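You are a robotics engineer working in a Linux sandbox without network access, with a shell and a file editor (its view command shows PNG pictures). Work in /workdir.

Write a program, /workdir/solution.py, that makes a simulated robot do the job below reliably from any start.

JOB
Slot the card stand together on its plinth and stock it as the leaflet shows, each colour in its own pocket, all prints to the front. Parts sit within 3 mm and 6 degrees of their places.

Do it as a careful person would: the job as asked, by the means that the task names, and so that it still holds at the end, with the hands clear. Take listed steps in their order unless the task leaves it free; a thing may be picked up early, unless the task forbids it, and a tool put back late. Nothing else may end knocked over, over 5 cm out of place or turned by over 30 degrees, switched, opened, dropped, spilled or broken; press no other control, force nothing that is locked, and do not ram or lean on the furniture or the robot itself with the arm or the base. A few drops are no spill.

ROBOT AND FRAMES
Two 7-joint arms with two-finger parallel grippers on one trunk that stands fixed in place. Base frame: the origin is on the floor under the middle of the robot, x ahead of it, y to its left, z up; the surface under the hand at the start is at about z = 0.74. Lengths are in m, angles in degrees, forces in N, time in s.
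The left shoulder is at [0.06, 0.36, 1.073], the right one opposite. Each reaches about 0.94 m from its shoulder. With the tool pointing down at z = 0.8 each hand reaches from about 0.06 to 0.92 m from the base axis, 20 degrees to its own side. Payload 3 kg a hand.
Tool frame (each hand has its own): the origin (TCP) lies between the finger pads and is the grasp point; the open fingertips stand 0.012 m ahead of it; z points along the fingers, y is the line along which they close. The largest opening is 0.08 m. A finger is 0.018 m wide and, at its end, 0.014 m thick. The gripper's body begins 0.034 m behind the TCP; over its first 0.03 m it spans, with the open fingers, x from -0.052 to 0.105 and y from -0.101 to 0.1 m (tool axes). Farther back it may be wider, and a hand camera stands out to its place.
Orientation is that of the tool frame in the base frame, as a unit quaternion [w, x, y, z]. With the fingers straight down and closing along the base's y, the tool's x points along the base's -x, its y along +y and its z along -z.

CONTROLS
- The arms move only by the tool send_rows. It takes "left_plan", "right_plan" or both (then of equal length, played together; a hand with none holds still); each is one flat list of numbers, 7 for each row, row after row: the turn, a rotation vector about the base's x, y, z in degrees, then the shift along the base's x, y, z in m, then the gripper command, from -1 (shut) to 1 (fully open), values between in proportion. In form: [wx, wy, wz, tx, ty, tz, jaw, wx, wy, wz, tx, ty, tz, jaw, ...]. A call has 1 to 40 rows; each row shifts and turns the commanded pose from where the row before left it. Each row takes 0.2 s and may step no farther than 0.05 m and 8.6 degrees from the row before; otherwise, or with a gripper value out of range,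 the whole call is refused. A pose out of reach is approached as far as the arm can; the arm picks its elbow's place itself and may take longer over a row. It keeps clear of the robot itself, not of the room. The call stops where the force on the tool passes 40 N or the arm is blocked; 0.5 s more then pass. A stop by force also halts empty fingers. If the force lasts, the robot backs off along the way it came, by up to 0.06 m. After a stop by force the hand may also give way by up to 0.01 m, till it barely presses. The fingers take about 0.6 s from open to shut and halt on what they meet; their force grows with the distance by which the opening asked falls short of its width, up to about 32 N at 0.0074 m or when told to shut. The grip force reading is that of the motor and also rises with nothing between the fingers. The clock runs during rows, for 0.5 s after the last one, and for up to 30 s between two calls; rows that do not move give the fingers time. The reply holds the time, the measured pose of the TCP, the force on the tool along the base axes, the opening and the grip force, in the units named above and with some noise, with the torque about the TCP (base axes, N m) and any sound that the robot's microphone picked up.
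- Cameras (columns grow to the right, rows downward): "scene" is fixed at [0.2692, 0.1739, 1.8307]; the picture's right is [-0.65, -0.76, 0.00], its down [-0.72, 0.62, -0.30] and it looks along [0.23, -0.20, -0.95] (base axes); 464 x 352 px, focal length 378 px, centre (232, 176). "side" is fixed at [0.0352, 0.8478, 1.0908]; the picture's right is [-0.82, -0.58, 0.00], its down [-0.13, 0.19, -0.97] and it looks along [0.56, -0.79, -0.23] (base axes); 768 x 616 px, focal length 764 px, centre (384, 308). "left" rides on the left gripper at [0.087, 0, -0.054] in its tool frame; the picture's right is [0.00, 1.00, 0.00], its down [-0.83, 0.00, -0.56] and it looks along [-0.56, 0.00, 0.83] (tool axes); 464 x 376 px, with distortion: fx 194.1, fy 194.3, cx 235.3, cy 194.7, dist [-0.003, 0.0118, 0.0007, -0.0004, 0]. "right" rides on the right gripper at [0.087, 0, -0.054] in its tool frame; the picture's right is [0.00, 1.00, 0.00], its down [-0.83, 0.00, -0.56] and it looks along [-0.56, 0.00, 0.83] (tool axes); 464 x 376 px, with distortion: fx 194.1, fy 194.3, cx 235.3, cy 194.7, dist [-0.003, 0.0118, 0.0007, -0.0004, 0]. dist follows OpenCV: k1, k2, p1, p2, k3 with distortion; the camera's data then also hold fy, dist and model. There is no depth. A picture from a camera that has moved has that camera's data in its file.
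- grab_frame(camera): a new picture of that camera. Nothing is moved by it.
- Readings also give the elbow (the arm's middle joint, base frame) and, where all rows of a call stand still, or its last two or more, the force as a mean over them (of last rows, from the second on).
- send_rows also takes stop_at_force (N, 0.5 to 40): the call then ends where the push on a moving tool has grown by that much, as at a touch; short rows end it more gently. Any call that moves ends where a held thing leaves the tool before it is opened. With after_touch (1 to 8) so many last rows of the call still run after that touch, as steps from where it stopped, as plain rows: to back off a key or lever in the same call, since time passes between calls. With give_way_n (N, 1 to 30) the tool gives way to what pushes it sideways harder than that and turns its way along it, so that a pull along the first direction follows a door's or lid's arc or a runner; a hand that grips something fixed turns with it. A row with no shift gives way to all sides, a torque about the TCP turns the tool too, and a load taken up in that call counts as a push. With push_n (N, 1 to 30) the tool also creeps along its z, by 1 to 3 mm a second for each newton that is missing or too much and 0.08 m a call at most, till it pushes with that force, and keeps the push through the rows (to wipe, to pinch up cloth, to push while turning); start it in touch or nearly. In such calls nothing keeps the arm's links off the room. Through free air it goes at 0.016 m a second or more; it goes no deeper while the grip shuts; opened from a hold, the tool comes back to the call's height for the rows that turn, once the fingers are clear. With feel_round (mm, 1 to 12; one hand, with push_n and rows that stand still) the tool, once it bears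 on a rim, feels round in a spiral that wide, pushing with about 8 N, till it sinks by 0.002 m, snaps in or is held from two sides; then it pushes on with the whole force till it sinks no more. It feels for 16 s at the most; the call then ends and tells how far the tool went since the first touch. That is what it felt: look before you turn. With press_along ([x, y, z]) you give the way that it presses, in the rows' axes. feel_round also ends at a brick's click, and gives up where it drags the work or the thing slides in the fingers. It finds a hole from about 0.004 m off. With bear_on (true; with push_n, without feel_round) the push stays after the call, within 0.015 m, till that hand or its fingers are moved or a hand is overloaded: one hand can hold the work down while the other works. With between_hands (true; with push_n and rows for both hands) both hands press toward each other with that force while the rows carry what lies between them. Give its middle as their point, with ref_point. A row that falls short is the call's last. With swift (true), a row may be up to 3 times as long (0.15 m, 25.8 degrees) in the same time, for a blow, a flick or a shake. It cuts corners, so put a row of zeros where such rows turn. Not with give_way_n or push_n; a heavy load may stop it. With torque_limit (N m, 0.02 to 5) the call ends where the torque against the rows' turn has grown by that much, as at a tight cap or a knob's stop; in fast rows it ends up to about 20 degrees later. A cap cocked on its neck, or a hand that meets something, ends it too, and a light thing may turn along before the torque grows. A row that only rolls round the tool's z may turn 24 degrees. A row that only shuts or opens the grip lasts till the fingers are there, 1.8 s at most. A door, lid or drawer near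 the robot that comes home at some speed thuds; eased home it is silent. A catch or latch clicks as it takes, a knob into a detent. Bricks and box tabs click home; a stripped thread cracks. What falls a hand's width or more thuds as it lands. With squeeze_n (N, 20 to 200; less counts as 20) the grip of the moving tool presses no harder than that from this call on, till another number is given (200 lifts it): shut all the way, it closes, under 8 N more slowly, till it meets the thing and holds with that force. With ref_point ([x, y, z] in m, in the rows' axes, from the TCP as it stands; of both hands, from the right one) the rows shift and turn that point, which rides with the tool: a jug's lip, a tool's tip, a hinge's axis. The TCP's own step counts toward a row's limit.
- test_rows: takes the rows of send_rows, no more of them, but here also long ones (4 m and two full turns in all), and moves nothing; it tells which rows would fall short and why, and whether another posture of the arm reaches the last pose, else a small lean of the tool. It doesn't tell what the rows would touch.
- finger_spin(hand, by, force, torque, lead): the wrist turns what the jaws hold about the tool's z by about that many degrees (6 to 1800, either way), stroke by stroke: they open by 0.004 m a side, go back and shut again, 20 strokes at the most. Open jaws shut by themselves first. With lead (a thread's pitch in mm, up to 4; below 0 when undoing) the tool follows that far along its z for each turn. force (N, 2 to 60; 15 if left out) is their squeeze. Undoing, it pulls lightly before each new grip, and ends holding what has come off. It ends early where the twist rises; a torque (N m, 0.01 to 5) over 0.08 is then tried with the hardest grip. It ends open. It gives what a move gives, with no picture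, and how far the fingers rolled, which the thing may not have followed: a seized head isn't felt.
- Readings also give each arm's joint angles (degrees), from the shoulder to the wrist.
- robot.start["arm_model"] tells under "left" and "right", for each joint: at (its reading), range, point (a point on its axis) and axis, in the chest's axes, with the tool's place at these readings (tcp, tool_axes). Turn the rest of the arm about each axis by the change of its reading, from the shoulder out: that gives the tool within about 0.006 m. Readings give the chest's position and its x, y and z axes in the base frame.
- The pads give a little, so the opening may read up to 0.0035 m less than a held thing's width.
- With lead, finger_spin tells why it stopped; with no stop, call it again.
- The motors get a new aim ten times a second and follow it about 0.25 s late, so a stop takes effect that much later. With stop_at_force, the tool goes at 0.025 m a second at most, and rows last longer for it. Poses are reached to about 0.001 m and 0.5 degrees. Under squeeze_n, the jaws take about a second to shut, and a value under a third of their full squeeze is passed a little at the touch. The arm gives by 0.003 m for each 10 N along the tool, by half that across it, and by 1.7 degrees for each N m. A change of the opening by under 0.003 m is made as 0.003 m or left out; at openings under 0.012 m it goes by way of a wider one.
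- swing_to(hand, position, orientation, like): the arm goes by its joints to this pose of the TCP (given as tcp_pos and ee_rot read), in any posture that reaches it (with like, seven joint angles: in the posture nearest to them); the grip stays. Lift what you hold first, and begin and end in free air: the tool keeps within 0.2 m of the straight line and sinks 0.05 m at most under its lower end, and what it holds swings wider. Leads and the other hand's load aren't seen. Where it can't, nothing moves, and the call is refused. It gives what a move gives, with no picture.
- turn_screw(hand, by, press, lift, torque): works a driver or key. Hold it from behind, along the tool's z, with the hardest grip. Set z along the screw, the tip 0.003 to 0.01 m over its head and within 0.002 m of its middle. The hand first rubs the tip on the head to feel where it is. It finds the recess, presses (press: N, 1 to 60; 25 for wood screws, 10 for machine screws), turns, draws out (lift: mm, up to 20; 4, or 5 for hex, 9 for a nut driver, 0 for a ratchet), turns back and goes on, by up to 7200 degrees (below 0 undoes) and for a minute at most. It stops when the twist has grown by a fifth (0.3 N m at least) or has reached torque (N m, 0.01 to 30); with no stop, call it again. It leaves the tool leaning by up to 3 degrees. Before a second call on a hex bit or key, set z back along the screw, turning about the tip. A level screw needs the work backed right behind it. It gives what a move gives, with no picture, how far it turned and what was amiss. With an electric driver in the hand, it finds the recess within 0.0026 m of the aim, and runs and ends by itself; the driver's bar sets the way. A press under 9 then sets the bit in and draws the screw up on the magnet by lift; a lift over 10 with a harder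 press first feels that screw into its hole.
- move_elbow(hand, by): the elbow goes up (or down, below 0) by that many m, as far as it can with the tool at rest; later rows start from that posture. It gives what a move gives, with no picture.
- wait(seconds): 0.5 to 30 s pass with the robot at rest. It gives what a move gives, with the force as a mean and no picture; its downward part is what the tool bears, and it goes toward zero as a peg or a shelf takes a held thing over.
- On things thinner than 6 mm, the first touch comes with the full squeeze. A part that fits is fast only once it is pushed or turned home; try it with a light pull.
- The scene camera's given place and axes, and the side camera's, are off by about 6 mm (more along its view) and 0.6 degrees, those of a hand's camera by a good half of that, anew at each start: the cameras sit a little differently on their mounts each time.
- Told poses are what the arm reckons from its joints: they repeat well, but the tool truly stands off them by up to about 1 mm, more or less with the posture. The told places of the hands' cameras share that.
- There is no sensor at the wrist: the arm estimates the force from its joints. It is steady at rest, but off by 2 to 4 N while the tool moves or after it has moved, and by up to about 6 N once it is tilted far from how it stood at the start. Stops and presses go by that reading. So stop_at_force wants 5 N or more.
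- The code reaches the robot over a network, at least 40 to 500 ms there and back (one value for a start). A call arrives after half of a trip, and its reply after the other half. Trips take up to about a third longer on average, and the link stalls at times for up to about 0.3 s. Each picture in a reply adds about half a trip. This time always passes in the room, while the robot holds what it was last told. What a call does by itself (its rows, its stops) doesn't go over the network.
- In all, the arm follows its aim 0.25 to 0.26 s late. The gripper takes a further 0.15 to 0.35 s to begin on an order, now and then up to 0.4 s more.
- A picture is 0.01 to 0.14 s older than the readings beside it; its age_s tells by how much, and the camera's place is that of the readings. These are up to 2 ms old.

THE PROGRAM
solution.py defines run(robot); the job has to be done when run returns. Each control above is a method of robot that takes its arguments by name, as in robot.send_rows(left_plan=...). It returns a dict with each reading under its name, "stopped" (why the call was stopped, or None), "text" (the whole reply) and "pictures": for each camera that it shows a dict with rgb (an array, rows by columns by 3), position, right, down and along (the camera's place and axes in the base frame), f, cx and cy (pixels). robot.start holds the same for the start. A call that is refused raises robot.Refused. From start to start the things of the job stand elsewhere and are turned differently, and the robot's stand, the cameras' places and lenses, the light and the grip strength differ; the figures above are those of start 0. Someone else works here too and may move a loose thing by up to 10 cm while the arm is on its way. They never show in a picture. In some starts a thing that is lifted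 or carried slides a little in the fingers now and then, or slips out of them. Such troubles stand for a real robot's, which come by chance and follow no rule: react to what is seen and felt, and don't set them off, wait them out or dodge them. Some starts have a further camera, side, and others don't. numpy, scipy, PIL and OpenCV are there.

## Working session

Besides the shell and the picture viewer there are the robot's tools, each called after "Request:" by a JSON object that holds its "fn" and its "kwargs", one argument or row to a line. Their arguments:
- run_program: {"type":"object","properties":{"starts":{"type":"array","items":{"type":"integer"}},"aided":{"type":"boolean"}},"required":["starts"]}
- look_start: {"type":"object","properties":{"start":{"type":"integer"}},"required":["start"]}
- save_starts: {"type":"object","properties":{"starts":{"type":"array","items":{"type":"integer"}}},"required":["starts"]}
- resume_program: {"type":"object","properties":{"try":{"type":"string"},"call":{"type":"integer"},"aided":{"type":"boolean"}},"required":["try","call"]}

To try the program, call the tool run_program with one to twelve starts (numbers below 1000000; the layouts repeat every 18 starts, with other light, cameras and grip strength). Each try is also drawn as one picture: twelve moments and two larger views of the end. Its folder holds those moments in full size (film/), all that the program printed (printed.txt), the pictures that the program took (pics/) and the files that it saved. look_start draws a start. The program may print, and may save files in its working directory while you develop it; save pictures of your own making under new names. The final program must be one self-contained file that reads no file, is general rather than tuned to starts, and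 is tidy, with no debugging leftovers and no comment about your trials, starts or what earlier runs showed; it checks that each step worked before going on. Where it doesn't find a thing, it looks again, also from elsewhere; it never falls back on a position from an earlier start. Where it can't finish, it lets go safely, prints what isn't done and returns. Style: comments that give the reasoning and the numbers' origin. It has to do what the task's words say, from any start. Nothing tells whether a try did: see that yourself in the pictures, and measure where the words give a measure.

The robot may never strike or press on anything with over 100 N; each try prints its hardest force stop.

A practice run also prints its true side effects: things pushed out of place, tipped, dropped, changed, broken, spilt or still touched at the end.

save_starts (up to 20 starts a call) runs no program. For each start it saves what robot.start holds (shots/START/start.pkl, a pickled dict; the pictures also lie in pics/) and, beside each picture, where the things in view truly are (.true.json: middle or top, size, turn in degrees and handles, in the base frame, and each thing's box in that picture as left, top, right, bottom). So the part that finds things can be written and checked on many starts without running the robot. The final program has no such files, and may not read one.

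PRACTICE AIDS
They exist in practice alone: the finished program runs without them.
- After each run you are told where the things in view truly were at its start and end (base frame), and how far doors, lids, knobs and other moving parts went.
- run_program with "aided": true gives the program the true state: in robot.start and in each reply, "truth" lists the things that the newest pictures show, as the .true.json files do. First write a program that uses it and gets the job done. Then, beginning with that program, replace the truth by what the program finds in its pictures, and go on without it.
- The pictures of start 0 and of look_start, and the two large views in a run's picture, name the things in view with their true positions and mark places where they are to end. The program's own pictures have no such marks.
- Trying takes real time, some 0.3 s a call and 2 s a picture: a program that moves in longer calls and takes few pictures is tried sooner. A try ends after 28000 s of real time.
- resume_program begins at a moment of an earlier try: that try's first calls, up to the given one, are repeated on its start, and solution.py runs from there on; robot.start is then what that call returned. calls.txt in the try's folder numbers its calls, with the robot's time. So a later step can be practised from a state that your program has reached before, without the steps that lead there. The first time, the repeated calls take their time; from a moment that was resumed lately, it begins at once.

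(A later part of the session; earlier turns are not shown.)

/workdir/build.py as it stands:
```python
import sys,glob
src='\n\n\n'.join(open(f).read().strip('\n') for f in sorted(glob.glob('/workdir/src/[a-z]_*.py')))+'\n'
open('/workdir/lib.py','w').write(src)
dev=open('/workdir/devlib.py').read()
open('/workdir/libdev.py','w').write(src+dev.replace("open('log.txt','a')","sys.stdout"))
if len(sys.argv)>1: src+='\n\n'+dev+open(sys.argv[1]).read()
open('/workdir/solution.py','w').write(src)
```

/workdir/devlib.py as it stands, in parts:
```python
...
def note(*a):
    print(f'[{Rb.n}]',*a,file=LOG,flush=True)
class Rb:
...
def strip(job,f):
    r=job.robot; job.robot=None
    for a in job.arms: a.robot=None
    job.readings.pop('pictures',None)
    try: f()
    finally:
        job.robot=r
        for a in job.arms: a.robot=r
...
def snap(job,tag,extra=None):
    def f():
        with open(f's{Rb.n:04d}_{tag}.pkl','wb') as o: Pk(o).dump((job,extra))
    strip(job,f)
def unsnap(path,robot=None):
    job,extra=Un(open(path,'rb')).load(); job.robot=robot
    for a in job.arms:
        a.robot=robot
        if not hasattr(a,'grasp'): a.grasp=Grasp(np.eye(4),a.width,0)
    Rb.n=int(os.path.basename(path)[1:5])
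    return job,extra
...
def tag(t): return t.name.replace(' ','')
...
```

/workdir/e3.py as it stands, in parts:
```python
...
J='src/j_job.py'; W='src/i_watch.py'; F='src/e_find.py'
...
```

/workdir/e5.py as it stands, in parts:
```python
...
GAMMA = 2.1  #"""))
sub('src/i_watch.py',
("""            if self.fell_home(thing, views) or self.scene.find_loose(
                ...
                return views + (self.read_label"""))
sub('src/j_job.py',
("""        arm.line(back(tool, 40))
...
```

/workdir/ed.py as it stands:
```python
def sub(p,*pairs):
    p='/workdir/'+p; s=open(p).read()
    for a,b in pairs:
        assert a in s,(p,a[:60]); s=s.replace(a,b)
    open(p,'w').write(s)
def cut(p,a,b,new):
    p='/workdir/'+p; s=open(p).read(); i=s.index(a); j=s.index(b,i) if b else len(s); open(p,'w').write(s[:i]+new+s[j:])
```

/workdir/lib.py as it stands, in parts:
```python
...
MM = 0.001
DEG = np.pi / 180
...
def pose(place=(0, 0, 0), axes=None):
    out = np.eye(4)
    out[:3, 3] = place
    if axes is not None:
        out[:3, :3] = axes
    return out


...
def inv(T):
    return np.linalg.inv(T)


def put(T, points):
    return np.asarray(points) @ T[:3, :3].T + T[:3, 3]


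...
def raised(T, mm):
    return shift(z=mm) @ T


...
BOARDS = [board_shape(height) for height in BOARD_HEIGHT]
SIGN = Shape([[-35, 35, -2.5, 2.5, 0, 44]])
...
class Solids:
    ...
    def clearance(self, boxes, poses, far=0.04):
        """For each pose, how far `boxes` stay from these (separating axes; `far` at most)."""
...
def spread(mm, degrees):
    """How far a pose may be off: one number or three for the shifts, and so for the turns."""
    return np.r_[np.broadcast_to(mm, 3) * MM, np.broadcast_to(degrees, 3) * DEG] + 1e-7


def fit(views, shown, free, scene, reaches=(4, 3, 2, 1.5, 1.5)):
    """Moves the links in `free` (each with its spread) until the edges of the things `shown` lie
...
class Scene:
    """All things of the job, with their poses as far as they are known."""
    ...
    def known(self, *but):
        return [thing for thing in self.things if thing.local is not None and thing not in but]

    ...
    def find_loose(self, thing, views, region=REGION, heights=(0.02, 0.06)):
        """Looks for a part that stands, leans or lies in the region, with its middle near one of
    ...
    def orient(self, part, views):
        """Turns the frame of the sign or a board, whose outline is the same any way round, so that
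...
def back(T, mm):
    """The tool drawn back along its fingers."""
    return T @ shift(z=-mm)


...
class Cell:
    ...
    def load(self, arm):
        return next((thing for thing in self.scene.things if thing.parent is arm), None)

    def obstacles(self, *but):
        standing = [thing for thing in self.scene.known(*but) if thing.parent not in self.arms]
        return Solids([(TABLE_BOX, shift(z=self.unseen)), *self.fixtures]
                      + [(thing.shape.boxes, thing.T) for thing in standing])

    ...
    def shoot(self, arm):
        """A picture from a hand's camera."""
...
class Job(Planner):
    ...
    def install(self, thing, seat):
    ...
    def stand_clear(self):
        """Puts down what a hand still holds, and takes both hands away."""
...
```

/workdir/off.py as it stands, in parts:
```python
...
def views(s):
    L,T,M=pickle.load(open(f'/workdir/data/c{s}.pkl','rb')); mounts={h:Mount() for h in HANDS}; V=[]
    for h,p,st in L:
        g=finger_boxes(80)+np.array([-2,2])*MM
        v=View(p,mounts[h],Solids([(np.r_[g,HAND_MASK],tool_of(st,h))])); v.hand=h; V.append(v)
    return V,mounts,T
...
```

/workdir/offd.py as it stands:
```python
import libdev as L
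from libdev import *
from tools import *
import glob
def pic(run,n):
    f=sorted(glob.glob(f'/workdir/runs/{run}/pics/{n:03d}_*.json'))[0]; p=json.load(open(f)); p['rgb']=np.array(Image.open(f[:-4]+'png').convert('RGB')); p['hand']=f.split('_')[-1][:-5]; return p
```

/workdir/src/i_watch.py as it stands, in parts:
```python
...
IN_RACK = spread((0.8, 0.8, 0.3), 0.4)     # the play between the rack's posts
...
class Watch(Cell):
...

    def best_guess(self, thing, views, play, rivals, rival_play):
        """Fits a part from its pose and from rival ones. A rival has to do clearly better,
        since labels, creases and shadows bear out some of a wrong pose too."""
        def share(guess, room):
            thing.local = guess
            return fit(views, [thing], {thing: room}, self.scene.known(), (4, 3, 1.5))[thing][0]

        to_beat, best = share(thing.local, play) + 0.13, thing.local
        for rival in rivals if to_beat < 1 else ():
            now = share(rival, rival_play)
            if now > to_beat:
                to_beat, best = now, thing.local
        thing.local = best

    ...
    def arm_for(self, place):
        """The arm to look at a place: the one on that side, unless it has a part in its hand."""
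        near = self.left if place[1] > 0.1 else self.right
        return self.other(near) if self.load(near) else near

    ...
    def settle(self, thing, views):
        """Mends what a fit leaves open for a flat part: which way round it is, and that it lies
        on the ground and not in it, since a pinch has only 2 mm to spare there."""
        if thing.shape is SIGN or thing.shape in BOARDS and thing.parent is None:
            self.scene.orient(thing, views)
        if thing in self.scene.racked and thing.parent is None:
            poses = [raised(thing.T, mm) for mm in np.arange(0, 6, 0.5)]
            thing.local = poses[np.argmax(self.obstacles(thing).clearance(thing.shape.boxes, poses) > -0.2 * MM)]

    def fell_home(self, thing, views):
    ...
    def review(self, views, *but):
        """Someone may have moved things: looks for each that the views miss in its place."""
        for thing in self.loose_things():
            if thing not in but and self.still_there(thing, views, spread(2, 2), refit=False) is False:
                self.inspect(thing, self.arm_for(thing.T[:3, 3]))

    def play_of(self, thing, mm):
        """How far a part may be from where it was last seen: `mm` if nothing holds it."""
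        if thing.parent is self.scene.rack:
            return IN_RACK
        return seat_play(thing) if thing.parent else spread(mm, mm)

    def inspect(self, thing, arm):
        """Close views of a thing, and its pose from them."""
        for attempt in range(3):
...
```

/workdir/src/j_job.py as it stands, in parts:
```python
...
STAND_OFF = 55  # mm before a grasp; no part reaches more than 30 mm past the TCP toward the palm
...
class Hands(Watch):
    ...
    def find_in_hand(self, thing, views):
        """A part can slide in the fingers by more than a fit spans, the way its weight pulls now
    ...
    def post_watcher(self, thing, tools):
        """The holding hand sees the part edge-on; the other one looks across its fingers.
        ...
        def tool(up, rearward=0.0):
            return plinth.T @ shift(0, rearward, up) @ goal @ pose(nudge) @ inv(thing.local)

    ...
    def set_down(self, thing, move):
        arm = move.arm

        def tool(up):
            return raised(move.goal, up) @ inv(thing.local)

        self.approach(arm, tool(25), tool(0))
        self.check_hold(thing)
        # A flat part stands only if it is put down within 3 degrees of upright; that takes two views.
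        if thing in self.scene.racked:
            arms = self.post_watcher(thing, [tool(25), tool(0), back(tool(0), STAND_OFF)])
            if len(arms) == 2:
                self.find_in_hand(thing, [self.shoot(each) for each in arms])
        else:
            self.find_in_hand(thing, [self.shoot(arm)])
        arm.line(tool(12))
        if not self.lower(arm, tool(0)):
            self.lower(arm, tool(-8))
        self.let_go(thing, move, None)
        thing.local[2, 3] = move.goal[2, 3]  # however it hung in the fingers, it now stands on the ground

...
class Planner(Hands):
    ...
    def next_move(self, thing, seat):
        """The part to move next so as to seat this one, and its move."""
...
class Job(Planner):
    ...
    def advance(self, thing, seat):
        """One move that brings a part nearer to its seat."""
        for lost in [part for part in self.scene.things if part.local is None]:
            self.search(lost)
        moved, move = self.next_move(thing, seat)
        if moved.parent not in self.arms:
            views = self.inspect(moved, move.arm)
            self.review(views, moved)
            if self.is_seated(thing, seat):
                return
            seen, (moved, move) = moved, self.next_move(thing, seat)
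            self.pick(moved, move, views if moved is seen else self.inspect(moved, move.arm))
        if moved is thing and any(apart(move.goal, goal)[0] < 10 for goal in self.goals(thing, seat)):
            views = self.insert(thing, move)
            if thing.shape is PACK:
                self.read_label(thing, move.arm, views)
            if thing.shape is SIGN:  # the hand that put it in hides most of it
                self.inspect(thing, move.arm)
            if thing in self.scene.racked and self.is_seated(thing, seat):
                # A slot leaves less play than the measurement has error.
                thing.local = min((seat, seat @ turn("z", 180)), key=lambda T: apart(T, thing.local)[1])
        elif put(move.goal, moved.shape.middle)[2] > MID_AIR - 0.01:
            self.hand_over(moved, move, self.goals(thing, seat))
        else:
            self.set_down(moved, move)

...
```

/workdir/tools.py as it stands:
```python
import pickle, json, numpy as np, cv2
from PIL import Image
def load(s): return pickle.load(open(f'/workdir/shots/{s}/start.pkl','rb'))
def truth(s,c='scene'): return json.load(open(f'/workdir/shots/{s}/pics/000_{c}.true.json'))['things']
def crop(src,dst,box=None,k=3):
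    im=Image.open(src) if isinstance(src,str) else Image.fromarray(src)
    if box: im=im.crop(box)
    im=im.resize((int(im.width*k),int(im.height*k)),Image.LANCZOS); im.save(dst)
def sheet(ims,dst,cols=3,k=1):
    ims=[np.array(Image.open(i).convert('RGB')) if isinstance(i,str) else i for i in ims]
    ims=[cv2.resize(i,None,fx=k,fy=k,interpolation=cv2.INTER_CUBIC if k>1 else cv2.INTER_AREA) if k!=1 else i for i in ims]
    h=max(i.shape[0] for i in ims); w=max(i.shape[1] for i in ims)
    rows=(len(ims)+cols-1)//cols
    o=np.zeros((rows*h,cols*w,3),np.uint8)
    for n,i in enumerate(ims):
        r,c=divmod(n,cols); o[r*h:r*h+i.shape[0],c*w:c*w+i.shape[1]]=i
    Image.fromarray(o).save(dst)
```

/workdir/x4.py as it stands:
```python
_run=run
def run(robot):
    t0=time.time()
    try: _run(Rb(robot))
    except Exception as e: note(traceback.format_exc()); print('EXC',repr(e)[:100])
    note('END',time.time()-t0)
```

```bash
cd /workdir && sed -n 476,500p runs/028_start61/log.txt | cut -c1-260; echo; sed -n 446,470p runs/028_start63/log.txt | cut -c1-260; echo; grep -n -A22 "SETDOWN price" runs/028_start53/log.txt | grep -v swing | cut -c1-260 | head -24
```

```text
[401]   SETDOWN price sign [0.59 0.17 0.74] [0. 0. 1.]
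[402]    swing r 0  t 652.0 [589.7 166.1 824.3] F [0.0, 0.8, -2.3] gap 70.0 
[403]    send_ r 1  t 653.5 [589.8 164.7 798.9] F [0.6, 1.2, -1.5] gap 70.0 
[404]    swing l 0  t 657.7 [692.9 344.5 876. ] F [-0.8, -0.4, -0.5] gap 15.3 
[405]    send_ l 1  t 659.4 [692.9 344.4 876. ] F [-0.7, -0.4, -0.6] gap 79.9 
[409]    send_ r 1  t 661.0 [590.  164.  786.7] F [1.1, 0.5, -1.8] gap 70.0 
[410]    send_ r 10 {'stop_at_force': 9} t 663.8 [591.3 165.3 774.5] F [-0.8, 1.1, 0.1] gap 70.0 stopped in row 10 (right hand): the force on the tool changed by as much as was asked; the commanded pose now lies on the row's line, as far along as  stopped in r
[411]    send_ r 1  t 665.0 [591.  164.2 774.6] F [-0.9, 1.4, -2.1] gap 79.9 
[412]    send_ r 4  t 666.5 [582.9 178.1 827.2] F [0.8, 2.6, -2.0] gap 79.9 
[412] ADVANCE price sign
[412]   inspect price sign left
[413]    send_ r 3  t 668.4 [582.6 177.6 917. ] F [-0.6, -1.2, -3.3] gap 79.9 
[414]    swing r 0  t 671.6 [ 653.6 -472.1 1073.6] F [-0.9, -1.4, -2.0] gap 79.9 
[415]    swing r 0  t 674.7 [ 229.5 -722.6 1100.4] F [1.1, 0.9, -1.8] gap 79.9 
[416]    swing l 0  t 677.6 [515.9 294.3 796.7] F [-1.9, -0.9, -1.1] gap 79.9 
[418]    swing l 0  t 681.5 [664.3 292.7 796.6] F [-0.9, -1.3, -1.7] gap 79.9 
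[419]     fit 2 price sign:0.38/132 | price sign[-0.72  2.9  -5.22  1.71 -1.28 -0.73]
[419]   SEARCH price sign
[420]    send_ l 4  t 683.8 [664.4 293.7 926.8] F [-1.8, 0.0, -2.4] gap 79.9 
[421]    swing l 0  t 684.8 [687.9 333.4 926.5] F [-0.7, -0.4, -1.5] gap 79.9 
[423]    swing l 0  t 687.4 [ 570.4  148.2 1003.7] F [0.3, -0.3, -1.1] gap 79.9 
[425]    swing l 0  t 692.2 [483.2 254.9 952.9] F [-0.5, -2.4, 0.8] gap 79.9 
[426]     fit 3 price sign:0.83/83 | price sign[-0.06 -2.38 -1.49 -2.74 -1.67  0.42]
[426]    FIND price sign True (array([602.61, 143.82, 741.79]), array([0.01, 1.  , 0.03]))
[427]    send_ l 1  t 694.3 [482.6 255.4 977.7] F [-1.6, -1.5, 0.6] gap 79.9 

[371]   SETDOWN price sign [ 0.37 -0.18  0.75] [0. 0. 1.]
[372]    send_ r 2  t 571.5 [478.6  99.8 948.4] F [-0.8, 0.0, -0.9] gap 15.4 
[373]    swing r 0  t 574.0 [ 570.1 -455.7 1047.3] F [0.0, 2.3, -1.1] gap 15.4 
[374]    swing r 0  t 576.4 [ 228.8 -722.7 1099.8] F [1.0, 1.0, -1.2] gap 15.4 
[375]    send_ l 3  t 577.9 [358.8 396.9 912.7] F [-0.3, 0.0, -1.5] gap 70.0 
[376]    swing l 0  t 579.7 [479.5 151.3 940.9] F [-0.9, -0.9, -0.8] gap 70.0 
[377]    swing l 0  t 581.4 [ 364.7 -180.1  936.4] F [-1.3, 0.1, 0.7] gap 70.0 
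[378]    send_ l 4  t 582.8 [ 364.7 -180.2  807.3] F [0.1, -0.3, 0.3] gap 70.0 
[379]    swing r 0  t 585.5 [ 548.9 -335.7  911.5] F [0.4, 0.1, 2.8] gap 15.4 
[380]    send_ r 1  t 586.8 [ 548.8 -336.   911.9] F [0.0, 0.9, 2.2] gap 80.1 
[384]    send_ l 1  t 588.3 [ 366.2 -180.3  795.3] F [-0.1, -0.7, 0.1] gap 70.0 
[385]    send_ l 10 {'stop_at_force': 9} t 590.8 [ 365.9 -181.3  782.5] F [-1.4, -0.2, 0.2] gap 70.0 stopped in row 10 (left hand): the force on the tool changed by as much as was asked; the commanded pose now lies on the row's line, as far along as t stopped 
[386]    send_ l 1  t 592.0 [ 365.7 -180.8  782.5] F [-0.9, 0.3, 0.2] gap 80.1 
[387]    send_ l 4  t 593.3 [ 351.5 -188.1  834.5] F [-0.3, 0.9, -0.3] gap 80.1 
[387] ADVANCE price sign
[387]   inspect price sign right
[388]    send_ l 2  t 595.0 [ 352.5 -188.3  890.8] F [-0.4, -0.6, 1.5] gap 80.1 
[389]    swing l 0  t 598.3 [ 581.9  391.9 1027.9] F [-0.7, -1.1, 0.2] gap 80.1 
[390]    swing l 0  t 600.8 [ 229.2  721.6 1100. ] F [-0.2, -0.5, 0.0] gap 80.1 
[391]    swing r 0  t 603.0 [ 420.9 -275.5  895.4] F [1.5, 1.5, -0.5] gap 80.1 
[392]    send_ r 1  t 603.8 [ 420.1 -274.8  870. ] F [-0.1, 1.9, 2.2] gap 80.1 
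[394]    send_ r 1  t 605.0 [ 420.4 -275.5  895.2] F [-0.9, 0.8, -0.4] gap 80.1 
[395]    swing r 0  t 607.8 [291.  -51.8 829.2] F [-0.8, -1.1, -1.6] gap 80.1 
[396]    send_ r 1  t 608.6 [291.2 -52.1 804.4] F [-0.9, -0.5, -0.9] gap 80.1 
[397]     fit 2 price sign:0.54/87 | price sign[-1.21 -2.94 -1.37 -1.92 -0.94 -0.17]

455:[389]   SETDOWN price sign [ 0.32 -0.22  0.75] [0. 0. 1.]
458-[392]    send_ l 3  t 648.1 [307.9 272.3 912.3] F [1.8, -0.5, -0.1] gap 70.1 
460-[394]    send_ l 4  t 652.9 [ 320.3 -225.   807.2] F [-0.4, -1.1, 0.5] gap 70.1 
462-[399]    send_ l 1  t 657.8 [ 320.6 -225.8  794.4] F [-2.2, -1.3, -0.5] gap 70.1 
463-[400]    send_ l 10 {'stop_at_force': 9} t 660.3 [ 320.3 -226.   782.4] F [-1.1, -1.0, 0.9] gap 70.1 stopped in row 9 (left hand): the force on the tool changed by as much as was asked; the commanded pose now lies on the row's line, as far along as th stop
464-[401]    send_ l 1  t 661.6 [ 320.3 -226.   782.3] F [-0.9, -0.9, 0.4] gap 80.0 
465-[402]    send_ l 4  t 663.1 [ 332.1 -245.7  832.3] F [-0.3, -2.0, 0.3] gap 80.0 
466-[402] ADVANCE price sign
467-[402]   inspect price sign right
468-[403]    send_ r 1  t 664.9 [ 520.9 -228.3  982.5] F [1.1, 2.3, 1.2] gap 79.7 
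470-[405]    send_ l 3  t 669.6 [ 331.5 -245.8  921.8] F [-1.1, -1.6, 1.0] gap 80.0 
475-[410]    send_ r 2  t 682.4 [246.1 -97.2 804.4] F [-4.6, 2.7, 0.7] gap 79.7 
477-[413]    send_ r 1  t 687.7 [ 350.2 -276.9  883.3] F [-0.1, 2.6, 1.0] gap 79.7 
```

```bash
cd /workdir && cat > e10.py <<'EOF'
from ed import *
sub('src/j_job.py',
("""        # A flat part stands only if it is put down within 3 degrees of upright; that takes two views.
        if thing in self.scene.racked:
            arms = self.post_watcher(thing, [tool(25), tool(0), back(tool(0), STAND_OFF)])
            if len(arms) == 2:
                self.find_in_hand(thing, [self.shoot(each) for each in arms])
        else:
            self.find_in_hand(thing, [self.shoot(arm)])
""","""        # A flat part stands only if it is put down within 2 degrees of upright. A grasp keeps it
        # truer than pictures tell; after a pinch it takes two of them.
        if move.grasp.pinch:
            arms = self.post_watcher(thing, [tool(25), tool(0), back(tool(0), STAND_OFF)])
            self.find_in_hand(thing, [self.shoot(each) for each in arms])
        elif thing not in self.scene.racked:
            self.find_in_hand(thing, [self.shoot(arm)])
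"""))
EOF
python e10.py && python build.py x4.py && python smoke.py "[0]" | tail -2; cat x5.py; ls runs/028_start61/*.pkl | tail -30 | xargs -n1 basename | tr '\n' ' '; ls runs/028_start63/*.pkl | tail -20 | xargs -n1 basename | tr '\n' ' '; ls runs/023_start43/*.pkl | tail -14 | xargs -n1 basename | tr '\n' ' '; grep -n "^412\|^ *412" runs/028_start61/calls.txt | cut -c1-200
```

```text
0 ok 395 calls [] [] 66
import glob
def run(robot):
    f=sorted(glob.glob('/workdir/runs/018_start18/s*_adv_shelf3.pkl'))[0]
    rb=Rb(robot); J,V=unsnap(f,rb); J.readings.update(robot.start); S=J.scene; t=S.shelves[2]; arm=J.left
    for a in J.arms: a.aim=a.tool
    m=J.first_move(t,J.goals(t,J.cur)); G=t.T@m.grasp.T; note(arm.tool[:3,3],J.right.tool[:3,3])
    def test(tag,*goals):
        plan=[]; A=arm.aim
        for B in goals:
            plan+=[*Rotation.from_matrix(B[:3,:3]@A[:3,:3].T).as_rotvec(degrees=True),*(B[:3,3]-A[:3,3]),1]; A=B
        try: r=robot.test_rows(left_plan=[float(x) for x in plan]); note(tag,r['text'][:700])
        except robot.Refused as e: note(tag,'REF',e)
    test('line',*[between(arm.aim,raised(back(G,55),60),s) for s in np.linspace(.1,1,10)],back(G,55),G)
    for dx in (0,15,30,45,60,90):
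        T=shift(dx)@back(G,55); q,_=arm.model.solve(T)
        try: arm.swing(T,q[0]); note('ok',dx,J.room_between(arm,q,J.right.joints)); break
        except NoWay: note('no',dx,J.room_between(arm,q,J.right.joints))
    try: arm.line(back(G,55),step=10)
    except Trouble as e: note(e)
412:412 671.6 s swing_to
```

```bash
cd /workdir && cat > rs.py <<'EOF'
from offd import *
import sys,json
M=json.load(open('resume.json')) if os.path.exists('resume.json') else {}
for a in sys.argv[1:]:
    f=glob.glob(f'/workdir/runs/{a}*.pkl')[0]; J,_=unsnap(f); t=J.readings['time_s']; M[str(t)]=f
    print(f[14:],t,[l.strip() for l in open(os.path.dirname(f)+'/calls.txt') if f' {t} s' in l])
json.dump(M,open('resume.json','w'))
EOF
cat > x8.py <<'EOF'
import json
def run(robot):
    M=json.load(open('/workdir/resume.json')); f=M[min(M,key=lambda t:abs(float(t)-robot.start['time_s']))]
    rb=Rb(robot); J,_=unsnap(f,rb); J.readings.update(robot.start); S=J.scene; J.setbacks=[]
    for t in S.things:
        for k in('seat','last'): t.__dict__.setdefault(k,None)
    t=[t for t in S.things if tag(t)==f[:-4].split('_')[-1]][0]
    try: J.install(t,J.cur); note('DONE',t.name)
    except Exception as e: note(traceback.format_exc()); print('EXC',repr(e)[:100])
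    snap(J,'after')
    J.stand_clear()
EOF
python rs.py 028_start61/s0412_adv 028_start63/s0387_adv 023_start43/s0203_adv 023_start49/s0501 2>&1 | tail; ls runs/023_start49/*sign*.pkl runs/027_start55/*sign*.pkl | xargs -n1 basename | tr '\n' ' '; python build.py x8.py
```

```text
028_start61/s0412_adv_pricesign.pkl 666.5 ['410 666.5 s send_rows']
028_start63/s0387_adv_pricesign.pkl 593.3 ['387 593.3 s send_rows']
023_start43/s0203_adv_board3.pkl 369.1 ['203 369.1 s send_rows']
Traceback (most recent call last):
  File "/workdir/rs.py", line 5, in <module>
    f=glob.glob(f'/workdir/runs/{a}*.pkl')[0]; J,_=unsnap(f); t=J.readings['time_s']; M[str(t)]=f
      ~~~~~~~~~~~~~~~~~~~~~~~~~~~~~~~~~~~~^^^
IndexError: list index out of range
s0356_adv_pricesign.pkl s0368_i_pricesign.pkl s0383_m_pricesign.pkl s0387_m_pricesign.pkl s0391_m_pricesign.pkl s0420_m_pricesign.pkl s0424_m_pricesign.pkl s0453_m_pricesign.pkl s0457_m_pricesign.pkl s0487_adv_pricesign.pkl s0487_m_pricesign.pkl s0567_adv_pricesign.pkl s0636_adv_pricesign.pkl s0705_adv_pricesign.pkl s0774_adv_pricesign.pkl s0843_adv_pricesign.pkl s0912_adv_pricesign.pkl s0981_adv_pricesign.pkl s1050_adv_pricesign.pkl s1119_adv_pricesign.pkl s0409_adv_pricesign.pkl s0437_i_pricesign.pkl s0453_m_pricesign.pkl s0457_m_pricesign.pkl s0461_m_pricesign.pkl s0465_adv_pricesign.pkl s0465_m_pricesign.pkl s0590_adv_pricesign.pkl s0666_adv_pricesign.pkl s0742_adv_pricesign.pkl s0818_adv_pricesign.pkl s0894_adv_pricesign.pkl s0970_adv_pricesign.pkl s1046_adv_pricesign.pkl s1122_adv_pricesign.pkl s1198_adv_pricesign.pkl 
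```

```bash
cd /workdir && python rs.py 028_start61/s0412_adv 028_start63/s0387_adv 023_start43/s0203_adv 023_start49/s0567_adv 027_start55/s0590_adv
```

```text
028_start61/s0412_adv_pricesign.pkl 666.5 ['410 666.5 s send_rows']
028_start63/s0387_adv_pricesign.pkl 593.3 ['387 593.3 s send_rows']
023_start43/s0203_adv_board3.pkl 369.1 ['203 369.1 s send_rows']
023_start49/s0567_adv_pricesign.pkl 1187.1 ['563 1187.1 s swing_to']
027_start55/s0590_adv_pricesign.pkl 1172.6 ['585 1172.6 s swing_to']
```

Request:
{"fn": "resume_program", "kwargs": {
  "try": "028_start63",
  "call": 387
}}

```text
start 63: the program ran to its end; ended at 663 s after 38 calls; force stops 0; side effects: none; picture: runs/029_start63/film.png
truly, at the start (base frame, m): card stand plinth middle [0.514, 0.102, 0.748], turned -87.0 degrees; price sign middle [0.358, 0.397, 0.77], turned -99.0 degrees; low cross board middle [0.403, 0.39, 0.777], turned -99.0 degrees; cross board middle [0.447, 0.383, 0.792], turned -99.0 degrees; cross board middle [0.492, 0.376, 0.792], turned -99.0 degrees; tall cross board middle [0.536, 0.369, 0.797], turned -99.0 degrees; stepped cheek middle [0.581, 0.362, 0.802], turned -99.0 degrees; stepped cheek middle [0.625, 0.356, 0.802], turned -99.0 degrees; pocket shelf middle [0.329, -0.284, 0.778], turned 105.0 degrees; pocket shelf middle [0.404, -0.26, 0.778], turned -90.0 degrees; pocket shelf middle [0.463, -0.26, 0.778], turned -90.0 degrees; note card pack middle [0.552, -0.443, 0.79], turned -148.0 degrees; note card pack middle [0.642, -0.18, 0.798], turned 139.0 degrees; note card pack middle [0.522, -0.316, 0.798], turned -90.0 degrees; note card pack middle [0.653, -0.297, 0.798], turned 14.0 degrees; note card pack middle [0.578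, -0.204, 0.798], turned -90.0 degrees
truly, at the end (base frame, m): card stand plinth middle [0.514, 0.102, 0.748], turned -87.0 degrees; price sign middle [0.382, -0.12, 0.748], turned 93.0 degrees; low cross board middle [0.472, 0.1, 0.787], turned 93.0 degrees; cross board middle [0.508, 0.102, 0.802], turned 93.0 degrees; cross board middle [0.544, 0.103, 0.832], turned 93.0 degrees; tall cross board middle [0.579, 0.105, 0.867], turned 93.0 degrees; stepped cheek middle [0.529, 0.032, 0.799], turned 3.0 degrees; stepped cheek middle [0.522, 0.172, 0.799], turned 3.0 degrees; pocket shelf middle [0.526, 0.103, 0.842], turned -87.0 degrees; pocket shelf middle [0.562, 0.104, 0.872], turned -87.0 degrees; pocket shelf middle [0.49, 0.101, 0.812], turned -87.0 degrees; note card pack middle [0.552, -0.443, 0.79], turned -148.0 degrees; note card pack middle [0.642, -0.18, 0.798], turned 140.0 degrees; note card pack middle [0.522, -0.316, 0.798], turned -90.0 degrees; note card pack middle [0.653, -0.297, 0.798], turned 14.0 degrees; note card pack middle [0.578, -0.204, 0.798], turned -90.0 degrees
EXC NoWay('there is no way to grasp the price sign')
```

```bash
cd /workdir && grep -v "swing\|contrast" runs/029_start63/log.txt | cut -c1-250 | head -60; ls runs/029_start63/
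```

```text
[387] ADVANCE price sign
[387]   inspect price sign right
[388]    send_ l 2  t 594.9 [ 352.1 -187.8  890.4] F [-0.4, -0.4, 0.9] gap 80.1 
[392]    send_ r 1  t 603.2 [ 420.3 -275.5  870.1] F [-0.1, 1.1, 1.6] gap 80.1 
[394]    send_ r 1  t 604.3 [ 419.9 -275.2  894.5] F [-0.8, 0.5, -0.2] gap 80.1 
[396]    send_ r 1  t 607.8 [291.9 -52.4 803.9] F [-1.4, -0.4, -0.3] gap 80.1 
[397]     fit 2 price sign:0.44/89 | price sign[-0.16 -2.15 -0.38 -1.76 -0.01  0.16]
[397]   SEARCH price sign
[398]    send_ r 3  t 609.6 [291.6 -52.7 894.6] F [-2.0, -0.9, -2.5] gap 80.1 
[404]     fit 3 price sign:0.99/85 | price sign[-1.92 -1.55 -0.59 -8.04  1.36  2.61]
[404]    FIND price sign True (array([ 389.31, -168.47,  749.61]), array([0.04, 0.99, 0.09]))
[408]     fit 2 price sign:0.80/105 | price sign[ 0.57 -0.1   0.76  4.42  0.4   2.22]
[408]     darkness 1.0
[408]     fit 2 yellow pack:1.00/41 | yellow pack[-1.12  0.01  0.58  0.36  0.39 -2.32]
[408]     fit 2 green pack:0.97/35 | green pack[-0.52  0.47  0.26 -0.12 -0.18 -0.69]
[408]     fit 2 blue pack:0.96/81 | blue pack[ 0.26 -0.01  0.86 -0.87 -1.2  -0.76]
[408]     fit 2 purple pack:0.77/158 | purple pack[-0.12  1.17  0.76  0.63 -0.18 -0.32]
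[408]   pick price sign left cost 8.5 w 70 open 76 at [ 0.  11.5 22. ] dir [-0. -1. -0.] lean [-0.03  0.08 -1.  ]
[409]    send_ r 2  t 627.5 [315.9 -40.5 843.6] F [-1.3, -1.8, -3.0] gap 80.1 
[414]    send_ l 3  t 640.8 [ 391.6 -172.3  819.4] F [0.0, -0.1, -0.8] gap 80.1 
[415]     fit 1 price sign:0.44/79 | price sign[-0.19 -1.81 -1.71  0.34 -0.26  0.42]
[415]     fit 3 price sign:0.77/193 | price sign[ 0.46 -1.72 -0.05 -0.39 -1.57 -0.81]
[416]    send_ l 1  t 642.5 [ 391.7 -172.1  819.6] F [0.0, -0.2, -0.8] gap 75.9 
[417]    send_ l 1  t 643.3 [ 390.3 -170.7  803.7] F [-0.5, -0.3, -0.4] gap 75.9 
[418]    send_ l 15 {'stop_at_force': 7} t 647.1 [ 389.9 -168.5  763.8] F [-0.6, 0.1, 1.2] gap 75.9 stopped in row 15 (left hand): the force on the tool changed by as much as was asked; the commanded pose now lies on the row's line, as far along as t
[419]    send_ l 1  t 647.9 [ 389.5 -167.8  764. ] F [-1.4, -0.1, -0.5] gap 75.9 
[420]    send_ l 1 {'squeeze_n': 200} t 649.7 [ 389.8 -168.4  765.2] F [-0.4, -0.9, 1.6] gap 0.0 
[420] TROUBLE in pick : the fingers missed the price sign
[420] RECOVER
[421]    send_ l 1  t 650.7 [ 389.7 -168.4  764.8] F [-1.2, -0.3, 1.2] gap 10.1 
[422]    send_ l 6  t 652.4 [ 390.6 -171.6  819.3] F [0.5, -1.4, -0.4] gap 10.1 
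[422] ADVANCE price sign
[422] TROUBLE in next_move : there is no way to grasp the price sign
[422] RECOVER
[422] ADVANCE price sign
[422] TROUBLE in next_move : there is no way to grasp the price sign
[422] RECOVER
[422] ADVANCE price sign
[422] TROUBLE in next_move : there is no way to grasp the price sign
[422] RECOVER
[422] ADVANCE price sign
[422] TROUBLE in next_move : there is no way to grasp the price sign
[422] RECOVER
[422] ADVANCE price sign
[422] TROUBLE in next_move : there is no way to grasp the price sign
[422] RECOVER
[422] ADVANCE price sign
[422] TROUBLE in next_move : there is no way to grasp the price sign
[422] RECOVER
[422] Traceback (most recent call last):
  File "solution.py", line 2500, in run
    try: J.install(t,J.cur); note('DONE',t.name)
         ~~~~~~~~~^^^^^^^^^
  File "solution.py", line 2448, in g
    try: r=f(s,*a,**k)
           ~^^^^^^^^^^
  File "solution.py", line 2261, in install
    self.advance(thing, seat)
    ~~~~~~~~~~~~^^^^^^^^^^^^^
  File "solution.py", line 2448, in g
calls.txt
film
film.png
log.txt
pics
printed.txt
s0387_adv_pricesign.pkl
s0404_about.pkl
s0408_i_pricesign.pkl
s0420_rec.pkl
s0422_adv_pricesign.pkl
s0422_after.pkl
s0422_rec.pkl
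solution.py
```

View /workdir/runs/029_start63/film.png

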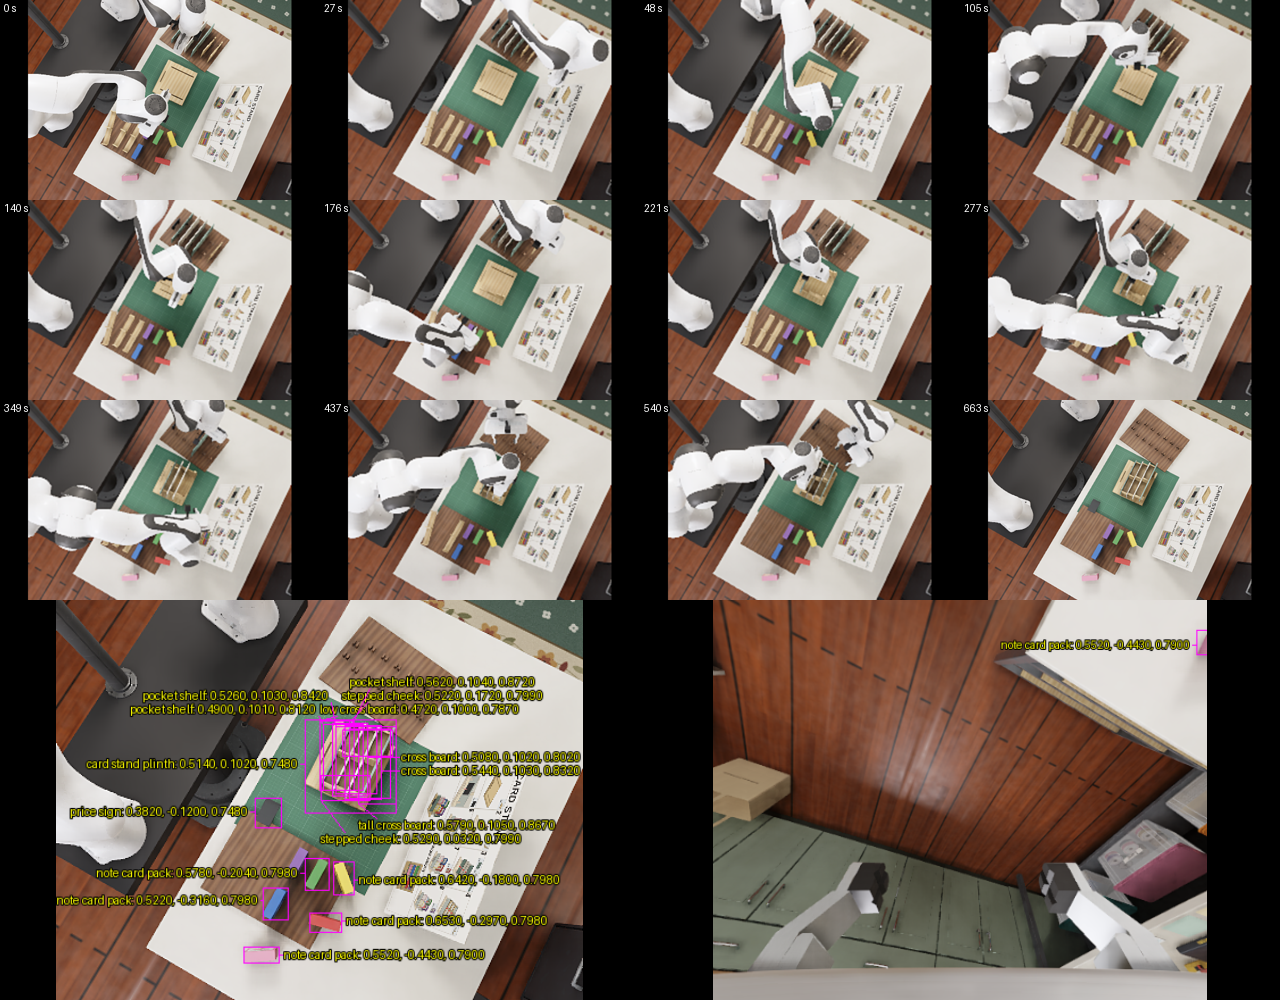

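```bash
cd /workdir && cat > e11.py <<'EOF'
from ed import *
sub('src/i_watch.py',
('''        """Mends what a fit leaves open for a flat part: which way round it is, and that it lies
        on the ground and not in it, since a pinch has only 2 mm to spare there."""
        if thing.shape is SIGN or thing.shape in BOARDS and thing.parent is None:
            self.scene.orient(thing, views)
        if thing in self.scene.racked and thing.parent is None:
            poses = [raised(thing.T, mm) for mm in np.arange(0, 6, 0.5)]
            thing.local = poses[np.argmax(self.obstacles(thing).clearance(thing.shape.boxes, poses) > -0.2 * MM)]
''','''        """Mends what a fit leaves open for a flat part: which way round it is, and its tilt and
        height, since a pinch has only 2 mm to spare. Unless the views speak against it, a part that
        is within 12 degrees of level is level, and rests on the ground or on the rack's posts."""
        if thing in self.scene.racked and thing.parent is None:
            fitted, middle = thing.T, pose(thing.shape.middle)
            up = np.round(fitted[2, :3] * 0.5 / np.cos(12 * DEG))
            trials = [(self.share(thing, views, spread(0.3, 0.3)) - 0.12, self.on_ground(thing, fitted, 0))]
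            if up.any():
                tilt = pose(axes=Rotation.align_vectors([fitted[2, :3]], [up])[0].as_matrix())
                for sink in (6, 0):
                    thing.local = self.on_ground(thing, fitted @ middle @ tilt @ inv(middle), sink)
                    trials.append((self.share(thing, views, self.play_of(thing, 3)) + sink / 100, thing.local))
            thing.local = max(trials, key=lambda trial: trial[0])[1]
        if thing.shape is SIGN or thing.shape in BOARDS and thing.parent is None:
            self.scene.orient(thing, views)

    def on_ground(self, thing, T, sink):
        """The lowest pose, at most `sink` mm under this one, in which a part is clear of all else."""
        poses = [raised(T, mm) for mm in np.arange(-sink, 8, 0.25)]
        return poses[np.argmax(self.obstacles(thing).clearance(thing.shape.boxes, poses) > -0.2 * MM)]
'''),
('''        def share(guess, room):
            thing.local = guess
            return fit(views, [thing], {thing: room}, self.scene.known(), (4, 3, 1.5))[thing][0]

        to_beat, best = share(thing.local, play) + 0.13, thing.local
        for rival in rivals if to_beat < 1 else ():
            now = share(rival, rival_play)
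            if now > to_beat:
''','''        to_beat, best = self.share(thing, views, play) + 0.13, thing.local
        for thing.local in rivals if to_beat < 1 else ():
            now = self.share(thing, views, rival_play)
            if now > to_beat:
'''),
('''    def best_guess(self, thing''','''    def share(self, thing, views, play):
        """Fits a part, and returns the share of its edges that the views then bear out."""
        return fit(views, [thing], {thing: play}, self.scene.known(), (4, 3, 1.5))[thing][0]

    def best_guess(self, thing'''),
('''            return IN_RACK
        return seat_play''','''            return IN_RACK
        up = abs(thing.T[2, :3]) > 0.9999
        if thing in self.scene.racked and not thing.parent and up.any():  # it is known to be level
            return spread(np.where(up, 0.02, mm), np.where(up, mm, 0.02))
        return seat_play'''))
sub('src/j_job.py',
('''        moved, move = self.next_move(thing, seat)
        if moved.parent not in self.arms:
''','''        try:
            moved, move = self.next_move(thing, seat)
        except NoWay:
            if not any(map(self.load, self.arms)):  # things may not lie as they were last seen
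                self.review(self.inspect(thing, self.arm_for(thing.T[:3, 3])), thing)
            moved, move = self.next_move(thing, seat)
        if moved.parent not in self.arms:
'''))
EOF
python e11.py && python build.py x8.py && cat > t45.py <<'EOF'
from offd import *
import sys,time
for f in sys.argv[1:]:
    L.note=lambda *a:None
    J,V=unsnap(glob.glob(f'runs/{f}*.pkl')[0]); S=J.scene
    T=[t for t in S.racked if t.local is None]
    if T:
        t=T[0]; place=put(t.last,t.shape.middle); region = np.clip(place[:2, None] + [-0.16, 0.16], *np.array(Scene.REGION).T[..., None])
        if not S.find_loose(t,V,region,(0.02,0.06,0.1,0.15)): print(f,'none'); continue
    else: t=[t for t in S.racked if t.parent is None][0]
    b=t.T; out=[]; L.note=lambda *a:'fit' in a[0] and out.append(a[2].split(':')[-1])
    J.settle(t,V); print(f,t.name,put(b,t.shape.middle)*1e3,b[2,:3],'->',put(t.T,t.shape.middle)*1e3,t.T[2,:3],out)
EOF
python t45.py 029_start63/s0404 029_start63/s0408 028_start63/s0404 028_start63/s0410 028_start61/s0426 027_start55/s0523 023_start44/s0588 023_start44/s0596 023_start49/s0507 023_start49/s0513 024_start6/s0125 024_start6/s0132 022_start35/s0434 022_start35/s0443 023_start43/s0211 023_start43/s0232
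```

```text
029_start63/s0404 price sign [ 389.31 -168.47  749.61] [0.04 0.99 0.09] -> [ 389.89 -167.41  750.36] [ 0.  1. -0.] ['0.98/85', '0.84/86', '0.84/86']
029_start63/s0408 price sign [ 389.63 -167.31  753.92] [0.08 1.   0.02] -> [ 389.54 -166.99  750.42] [0. 1. 0.] ['0.80/106', '0.89/104', '0.68/108']
028_start63/s0404 price sign [ 390.39 -167.89  750.14] [-0.05 -1.   -0.04] -> [ 389.94 -167.44  750.39] [ 0.  1. -0.] ['0.98/86', '0.84/86', '0.84/86']
028_start63/s0410 price sign [ 389.25 -166.98  750.27] [-0.01  1.    0.02] -> [ 389.35 -167.02  750.52] [-0.  1.  0.] ['0.97/136', '0.94/127', '0.94/127']
028_start61/s0426 price sign [601.8  143.43 741.94] [ 0.02  1.   -0.04] -> [601.25 143.67 742.44] [-0. -1. -0.] ['0.81/83', '0.69/84', '0.69/84']
027_start55/s0523 price sign [454.36 -62.76 769.43] [ 0.33 -0.7   0.64] -> [454.36 -62.76 769.43] [-0.33 -0.7  -0.64] ['0.53/79']
023_start44/s0588 price sign [ 396.11 -179.54  750.14] [-0.01 -1.    0.  ] -> [ 396.11 -179.6   750.39] [-0. -1. -0.] ['1.00/62', '1.00/62', '1.00/62']
023_start44/s0596 price sign [ 396.81 -180.11  751.06] [-0.   -1.   -0.03] -> [ 395.82 -179.78  750.31] [-0. -1.  0.] ['0.86/136', '0.90/115', '0.88/137']
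023_start49/s0507 price sign [443.94  68.06 755.57] [-0.06  1.   -0.05] -> [444.75  67.59 758.32] [-0. -1.  0.] ['0.93/55', '0.96/54', '0.96/54']
023_start49/s0513 price sign [446.03  69.26 754.46] [ 0.07 -1.   -0.02] -> [445.52  68.57 758.46] [ 0. -1.  0.] ['0.94/52', '0.86/73', '0.86/73']
024_start6/s0125 price sign [487.85  52.88 757.1 ] [ 0.02  1.   -0.03] -> [487.54  53.01 758.1 ] [-0.  1.  0.] ['0.81/91', '0.76/88', '0.76/88']
024_start6/s0132 price sign [487.99  52.54 757.61] [ 0.02 -0.99  0.11] -> [488.22  52.59 758.11] [0. 1. 0.] ['0.76/149', '0.77/137', '0.77/137']
022_start35/s0434 price sign [ 333.7  -204.25  748.65] [-0.04 -1.    0.03] -> [ 333.17 -204.25  750.39] [ 0.  1. -0.] ['0.90/91', '0.82/90', '0.82/90']
022_start35/s0443 price sign [ 331.92 -203.13  748.27] [ 0.    1.   -0.03] -> [ 333.34 -204.22  750.52] [-0.  1.  0.] ['0.89/116', '0.77/117', '0.77/117']
023_start43/s0211 board 3 [482.28 313.23 791.45] [-0.   -0.27  0.96] -> [482.28 313.23 791.45] [-0.   -0.27  0.96] ['0.91/137']
023_start43/s0232 board 3 [463.57 297.8  810.79] [-0.    0.71  0.71] -> [463.57 297.8  810.79] [-0.    0.71  0.71] ['0.95/263']
```

Request:
{"fn": "resume_program", "kwargs": {
  "try": "028_start63",
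  "call": 387
}}

```text
start 63: the program ran to its end; ended at 784 s after 115 calls; force stops 0; side effects: none; picture: runs/030_start63/film.png
truly, at the start (base frame, m): card stand plinth middle [0.514, 0.102, 0.748], turned -87.0 degrees; price sign middle [0.358, 0.397, 0.77], turned -99.0 degrees; low cross board middle [0.403, 0.39, 0.777], turned -99.0 degrees; cross board middle [0.447, 0.383, 0.792], turned -99.0 degrees; cross board middle [0.492, 0.376, 0.792], turned -99.0 degrees; tall cross board middle [0.536, 0.369, 0.797], turned -99.0 degrees; stepped cheek middle [0.581, 0.362, 0.802], turned -99.0 degrees; stepped cheek middle [0.625, 0.356, 0.802], turned -99.0 degrees; pocket shelf middle [0.329, -0.284, 0.778], turned 105.0 degrees; pocket shelf middle [0.404, -0.26, 0.778], turned -90.0 degrees; pocket shelf middle [0.463, -0.26, 0.778], turned -90.0 degrees; note card pack middle [0.552, -0.443, 0.79], turned -148.0 degrees; note card pack middle [0.642, -0.18, 0.798], turned 139.0 degrees; note card pack middle [0.522, -0.316, 0.798], turned -90.0 degrees; note card pack middle [0.653, -0.297, 0.798], turned 14.0 degrees; note card pack middle [0.578, -0.204, 0.798], turned -90.0 degrees
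truly, at the end (base frame, m): card stand plinth middle [0.514, 0.102, 0.748], turned -87.0 degrees; price sign middle [0.44, 0.099, 0.767], turned -87.0 degrees; low cross board middle [0.472, 0.1, 0.787], turned 93.0 degrees; cross board middle [0.508, 0.102, 0.802], turned 93.0 degrees; cross board middle [0.544, 0.103, 0.832], turned 93.0 degrees; tall cross board middle [0.58, 0.105, 0.867], turned 93.0 degrees; stepped cheek middle [0.529, 0.032, 0.799], turned 3.0 degrees; stepped cheek middle [0.522, 0.173, 0.799], turned 3.0 degrees; pocket shelf middle [0.526, 0.103, 0.842], turned -87.0 degrees; pocket shelf middle [0.562, 0.105, 0.872], turned -87.0 degrees; pocket shelf middle [0.49, 0.102, 0.812], turned -87.0 degrees; note card pack middle [0.552, -0.443, 0.79], turned -148.0 degrees; note card pack middle [0.641, -0.18, 0.798], turned 140.0 degrees; note card pack middle [0.522, -0.317, 0.798], turned -90.0 degrees; note card pack middle [0.664, -0.297, 0.797], turned 14.0 degrees; note card pack middle [0.578, -0.205, 0.798], turned -90.0 degrees
```

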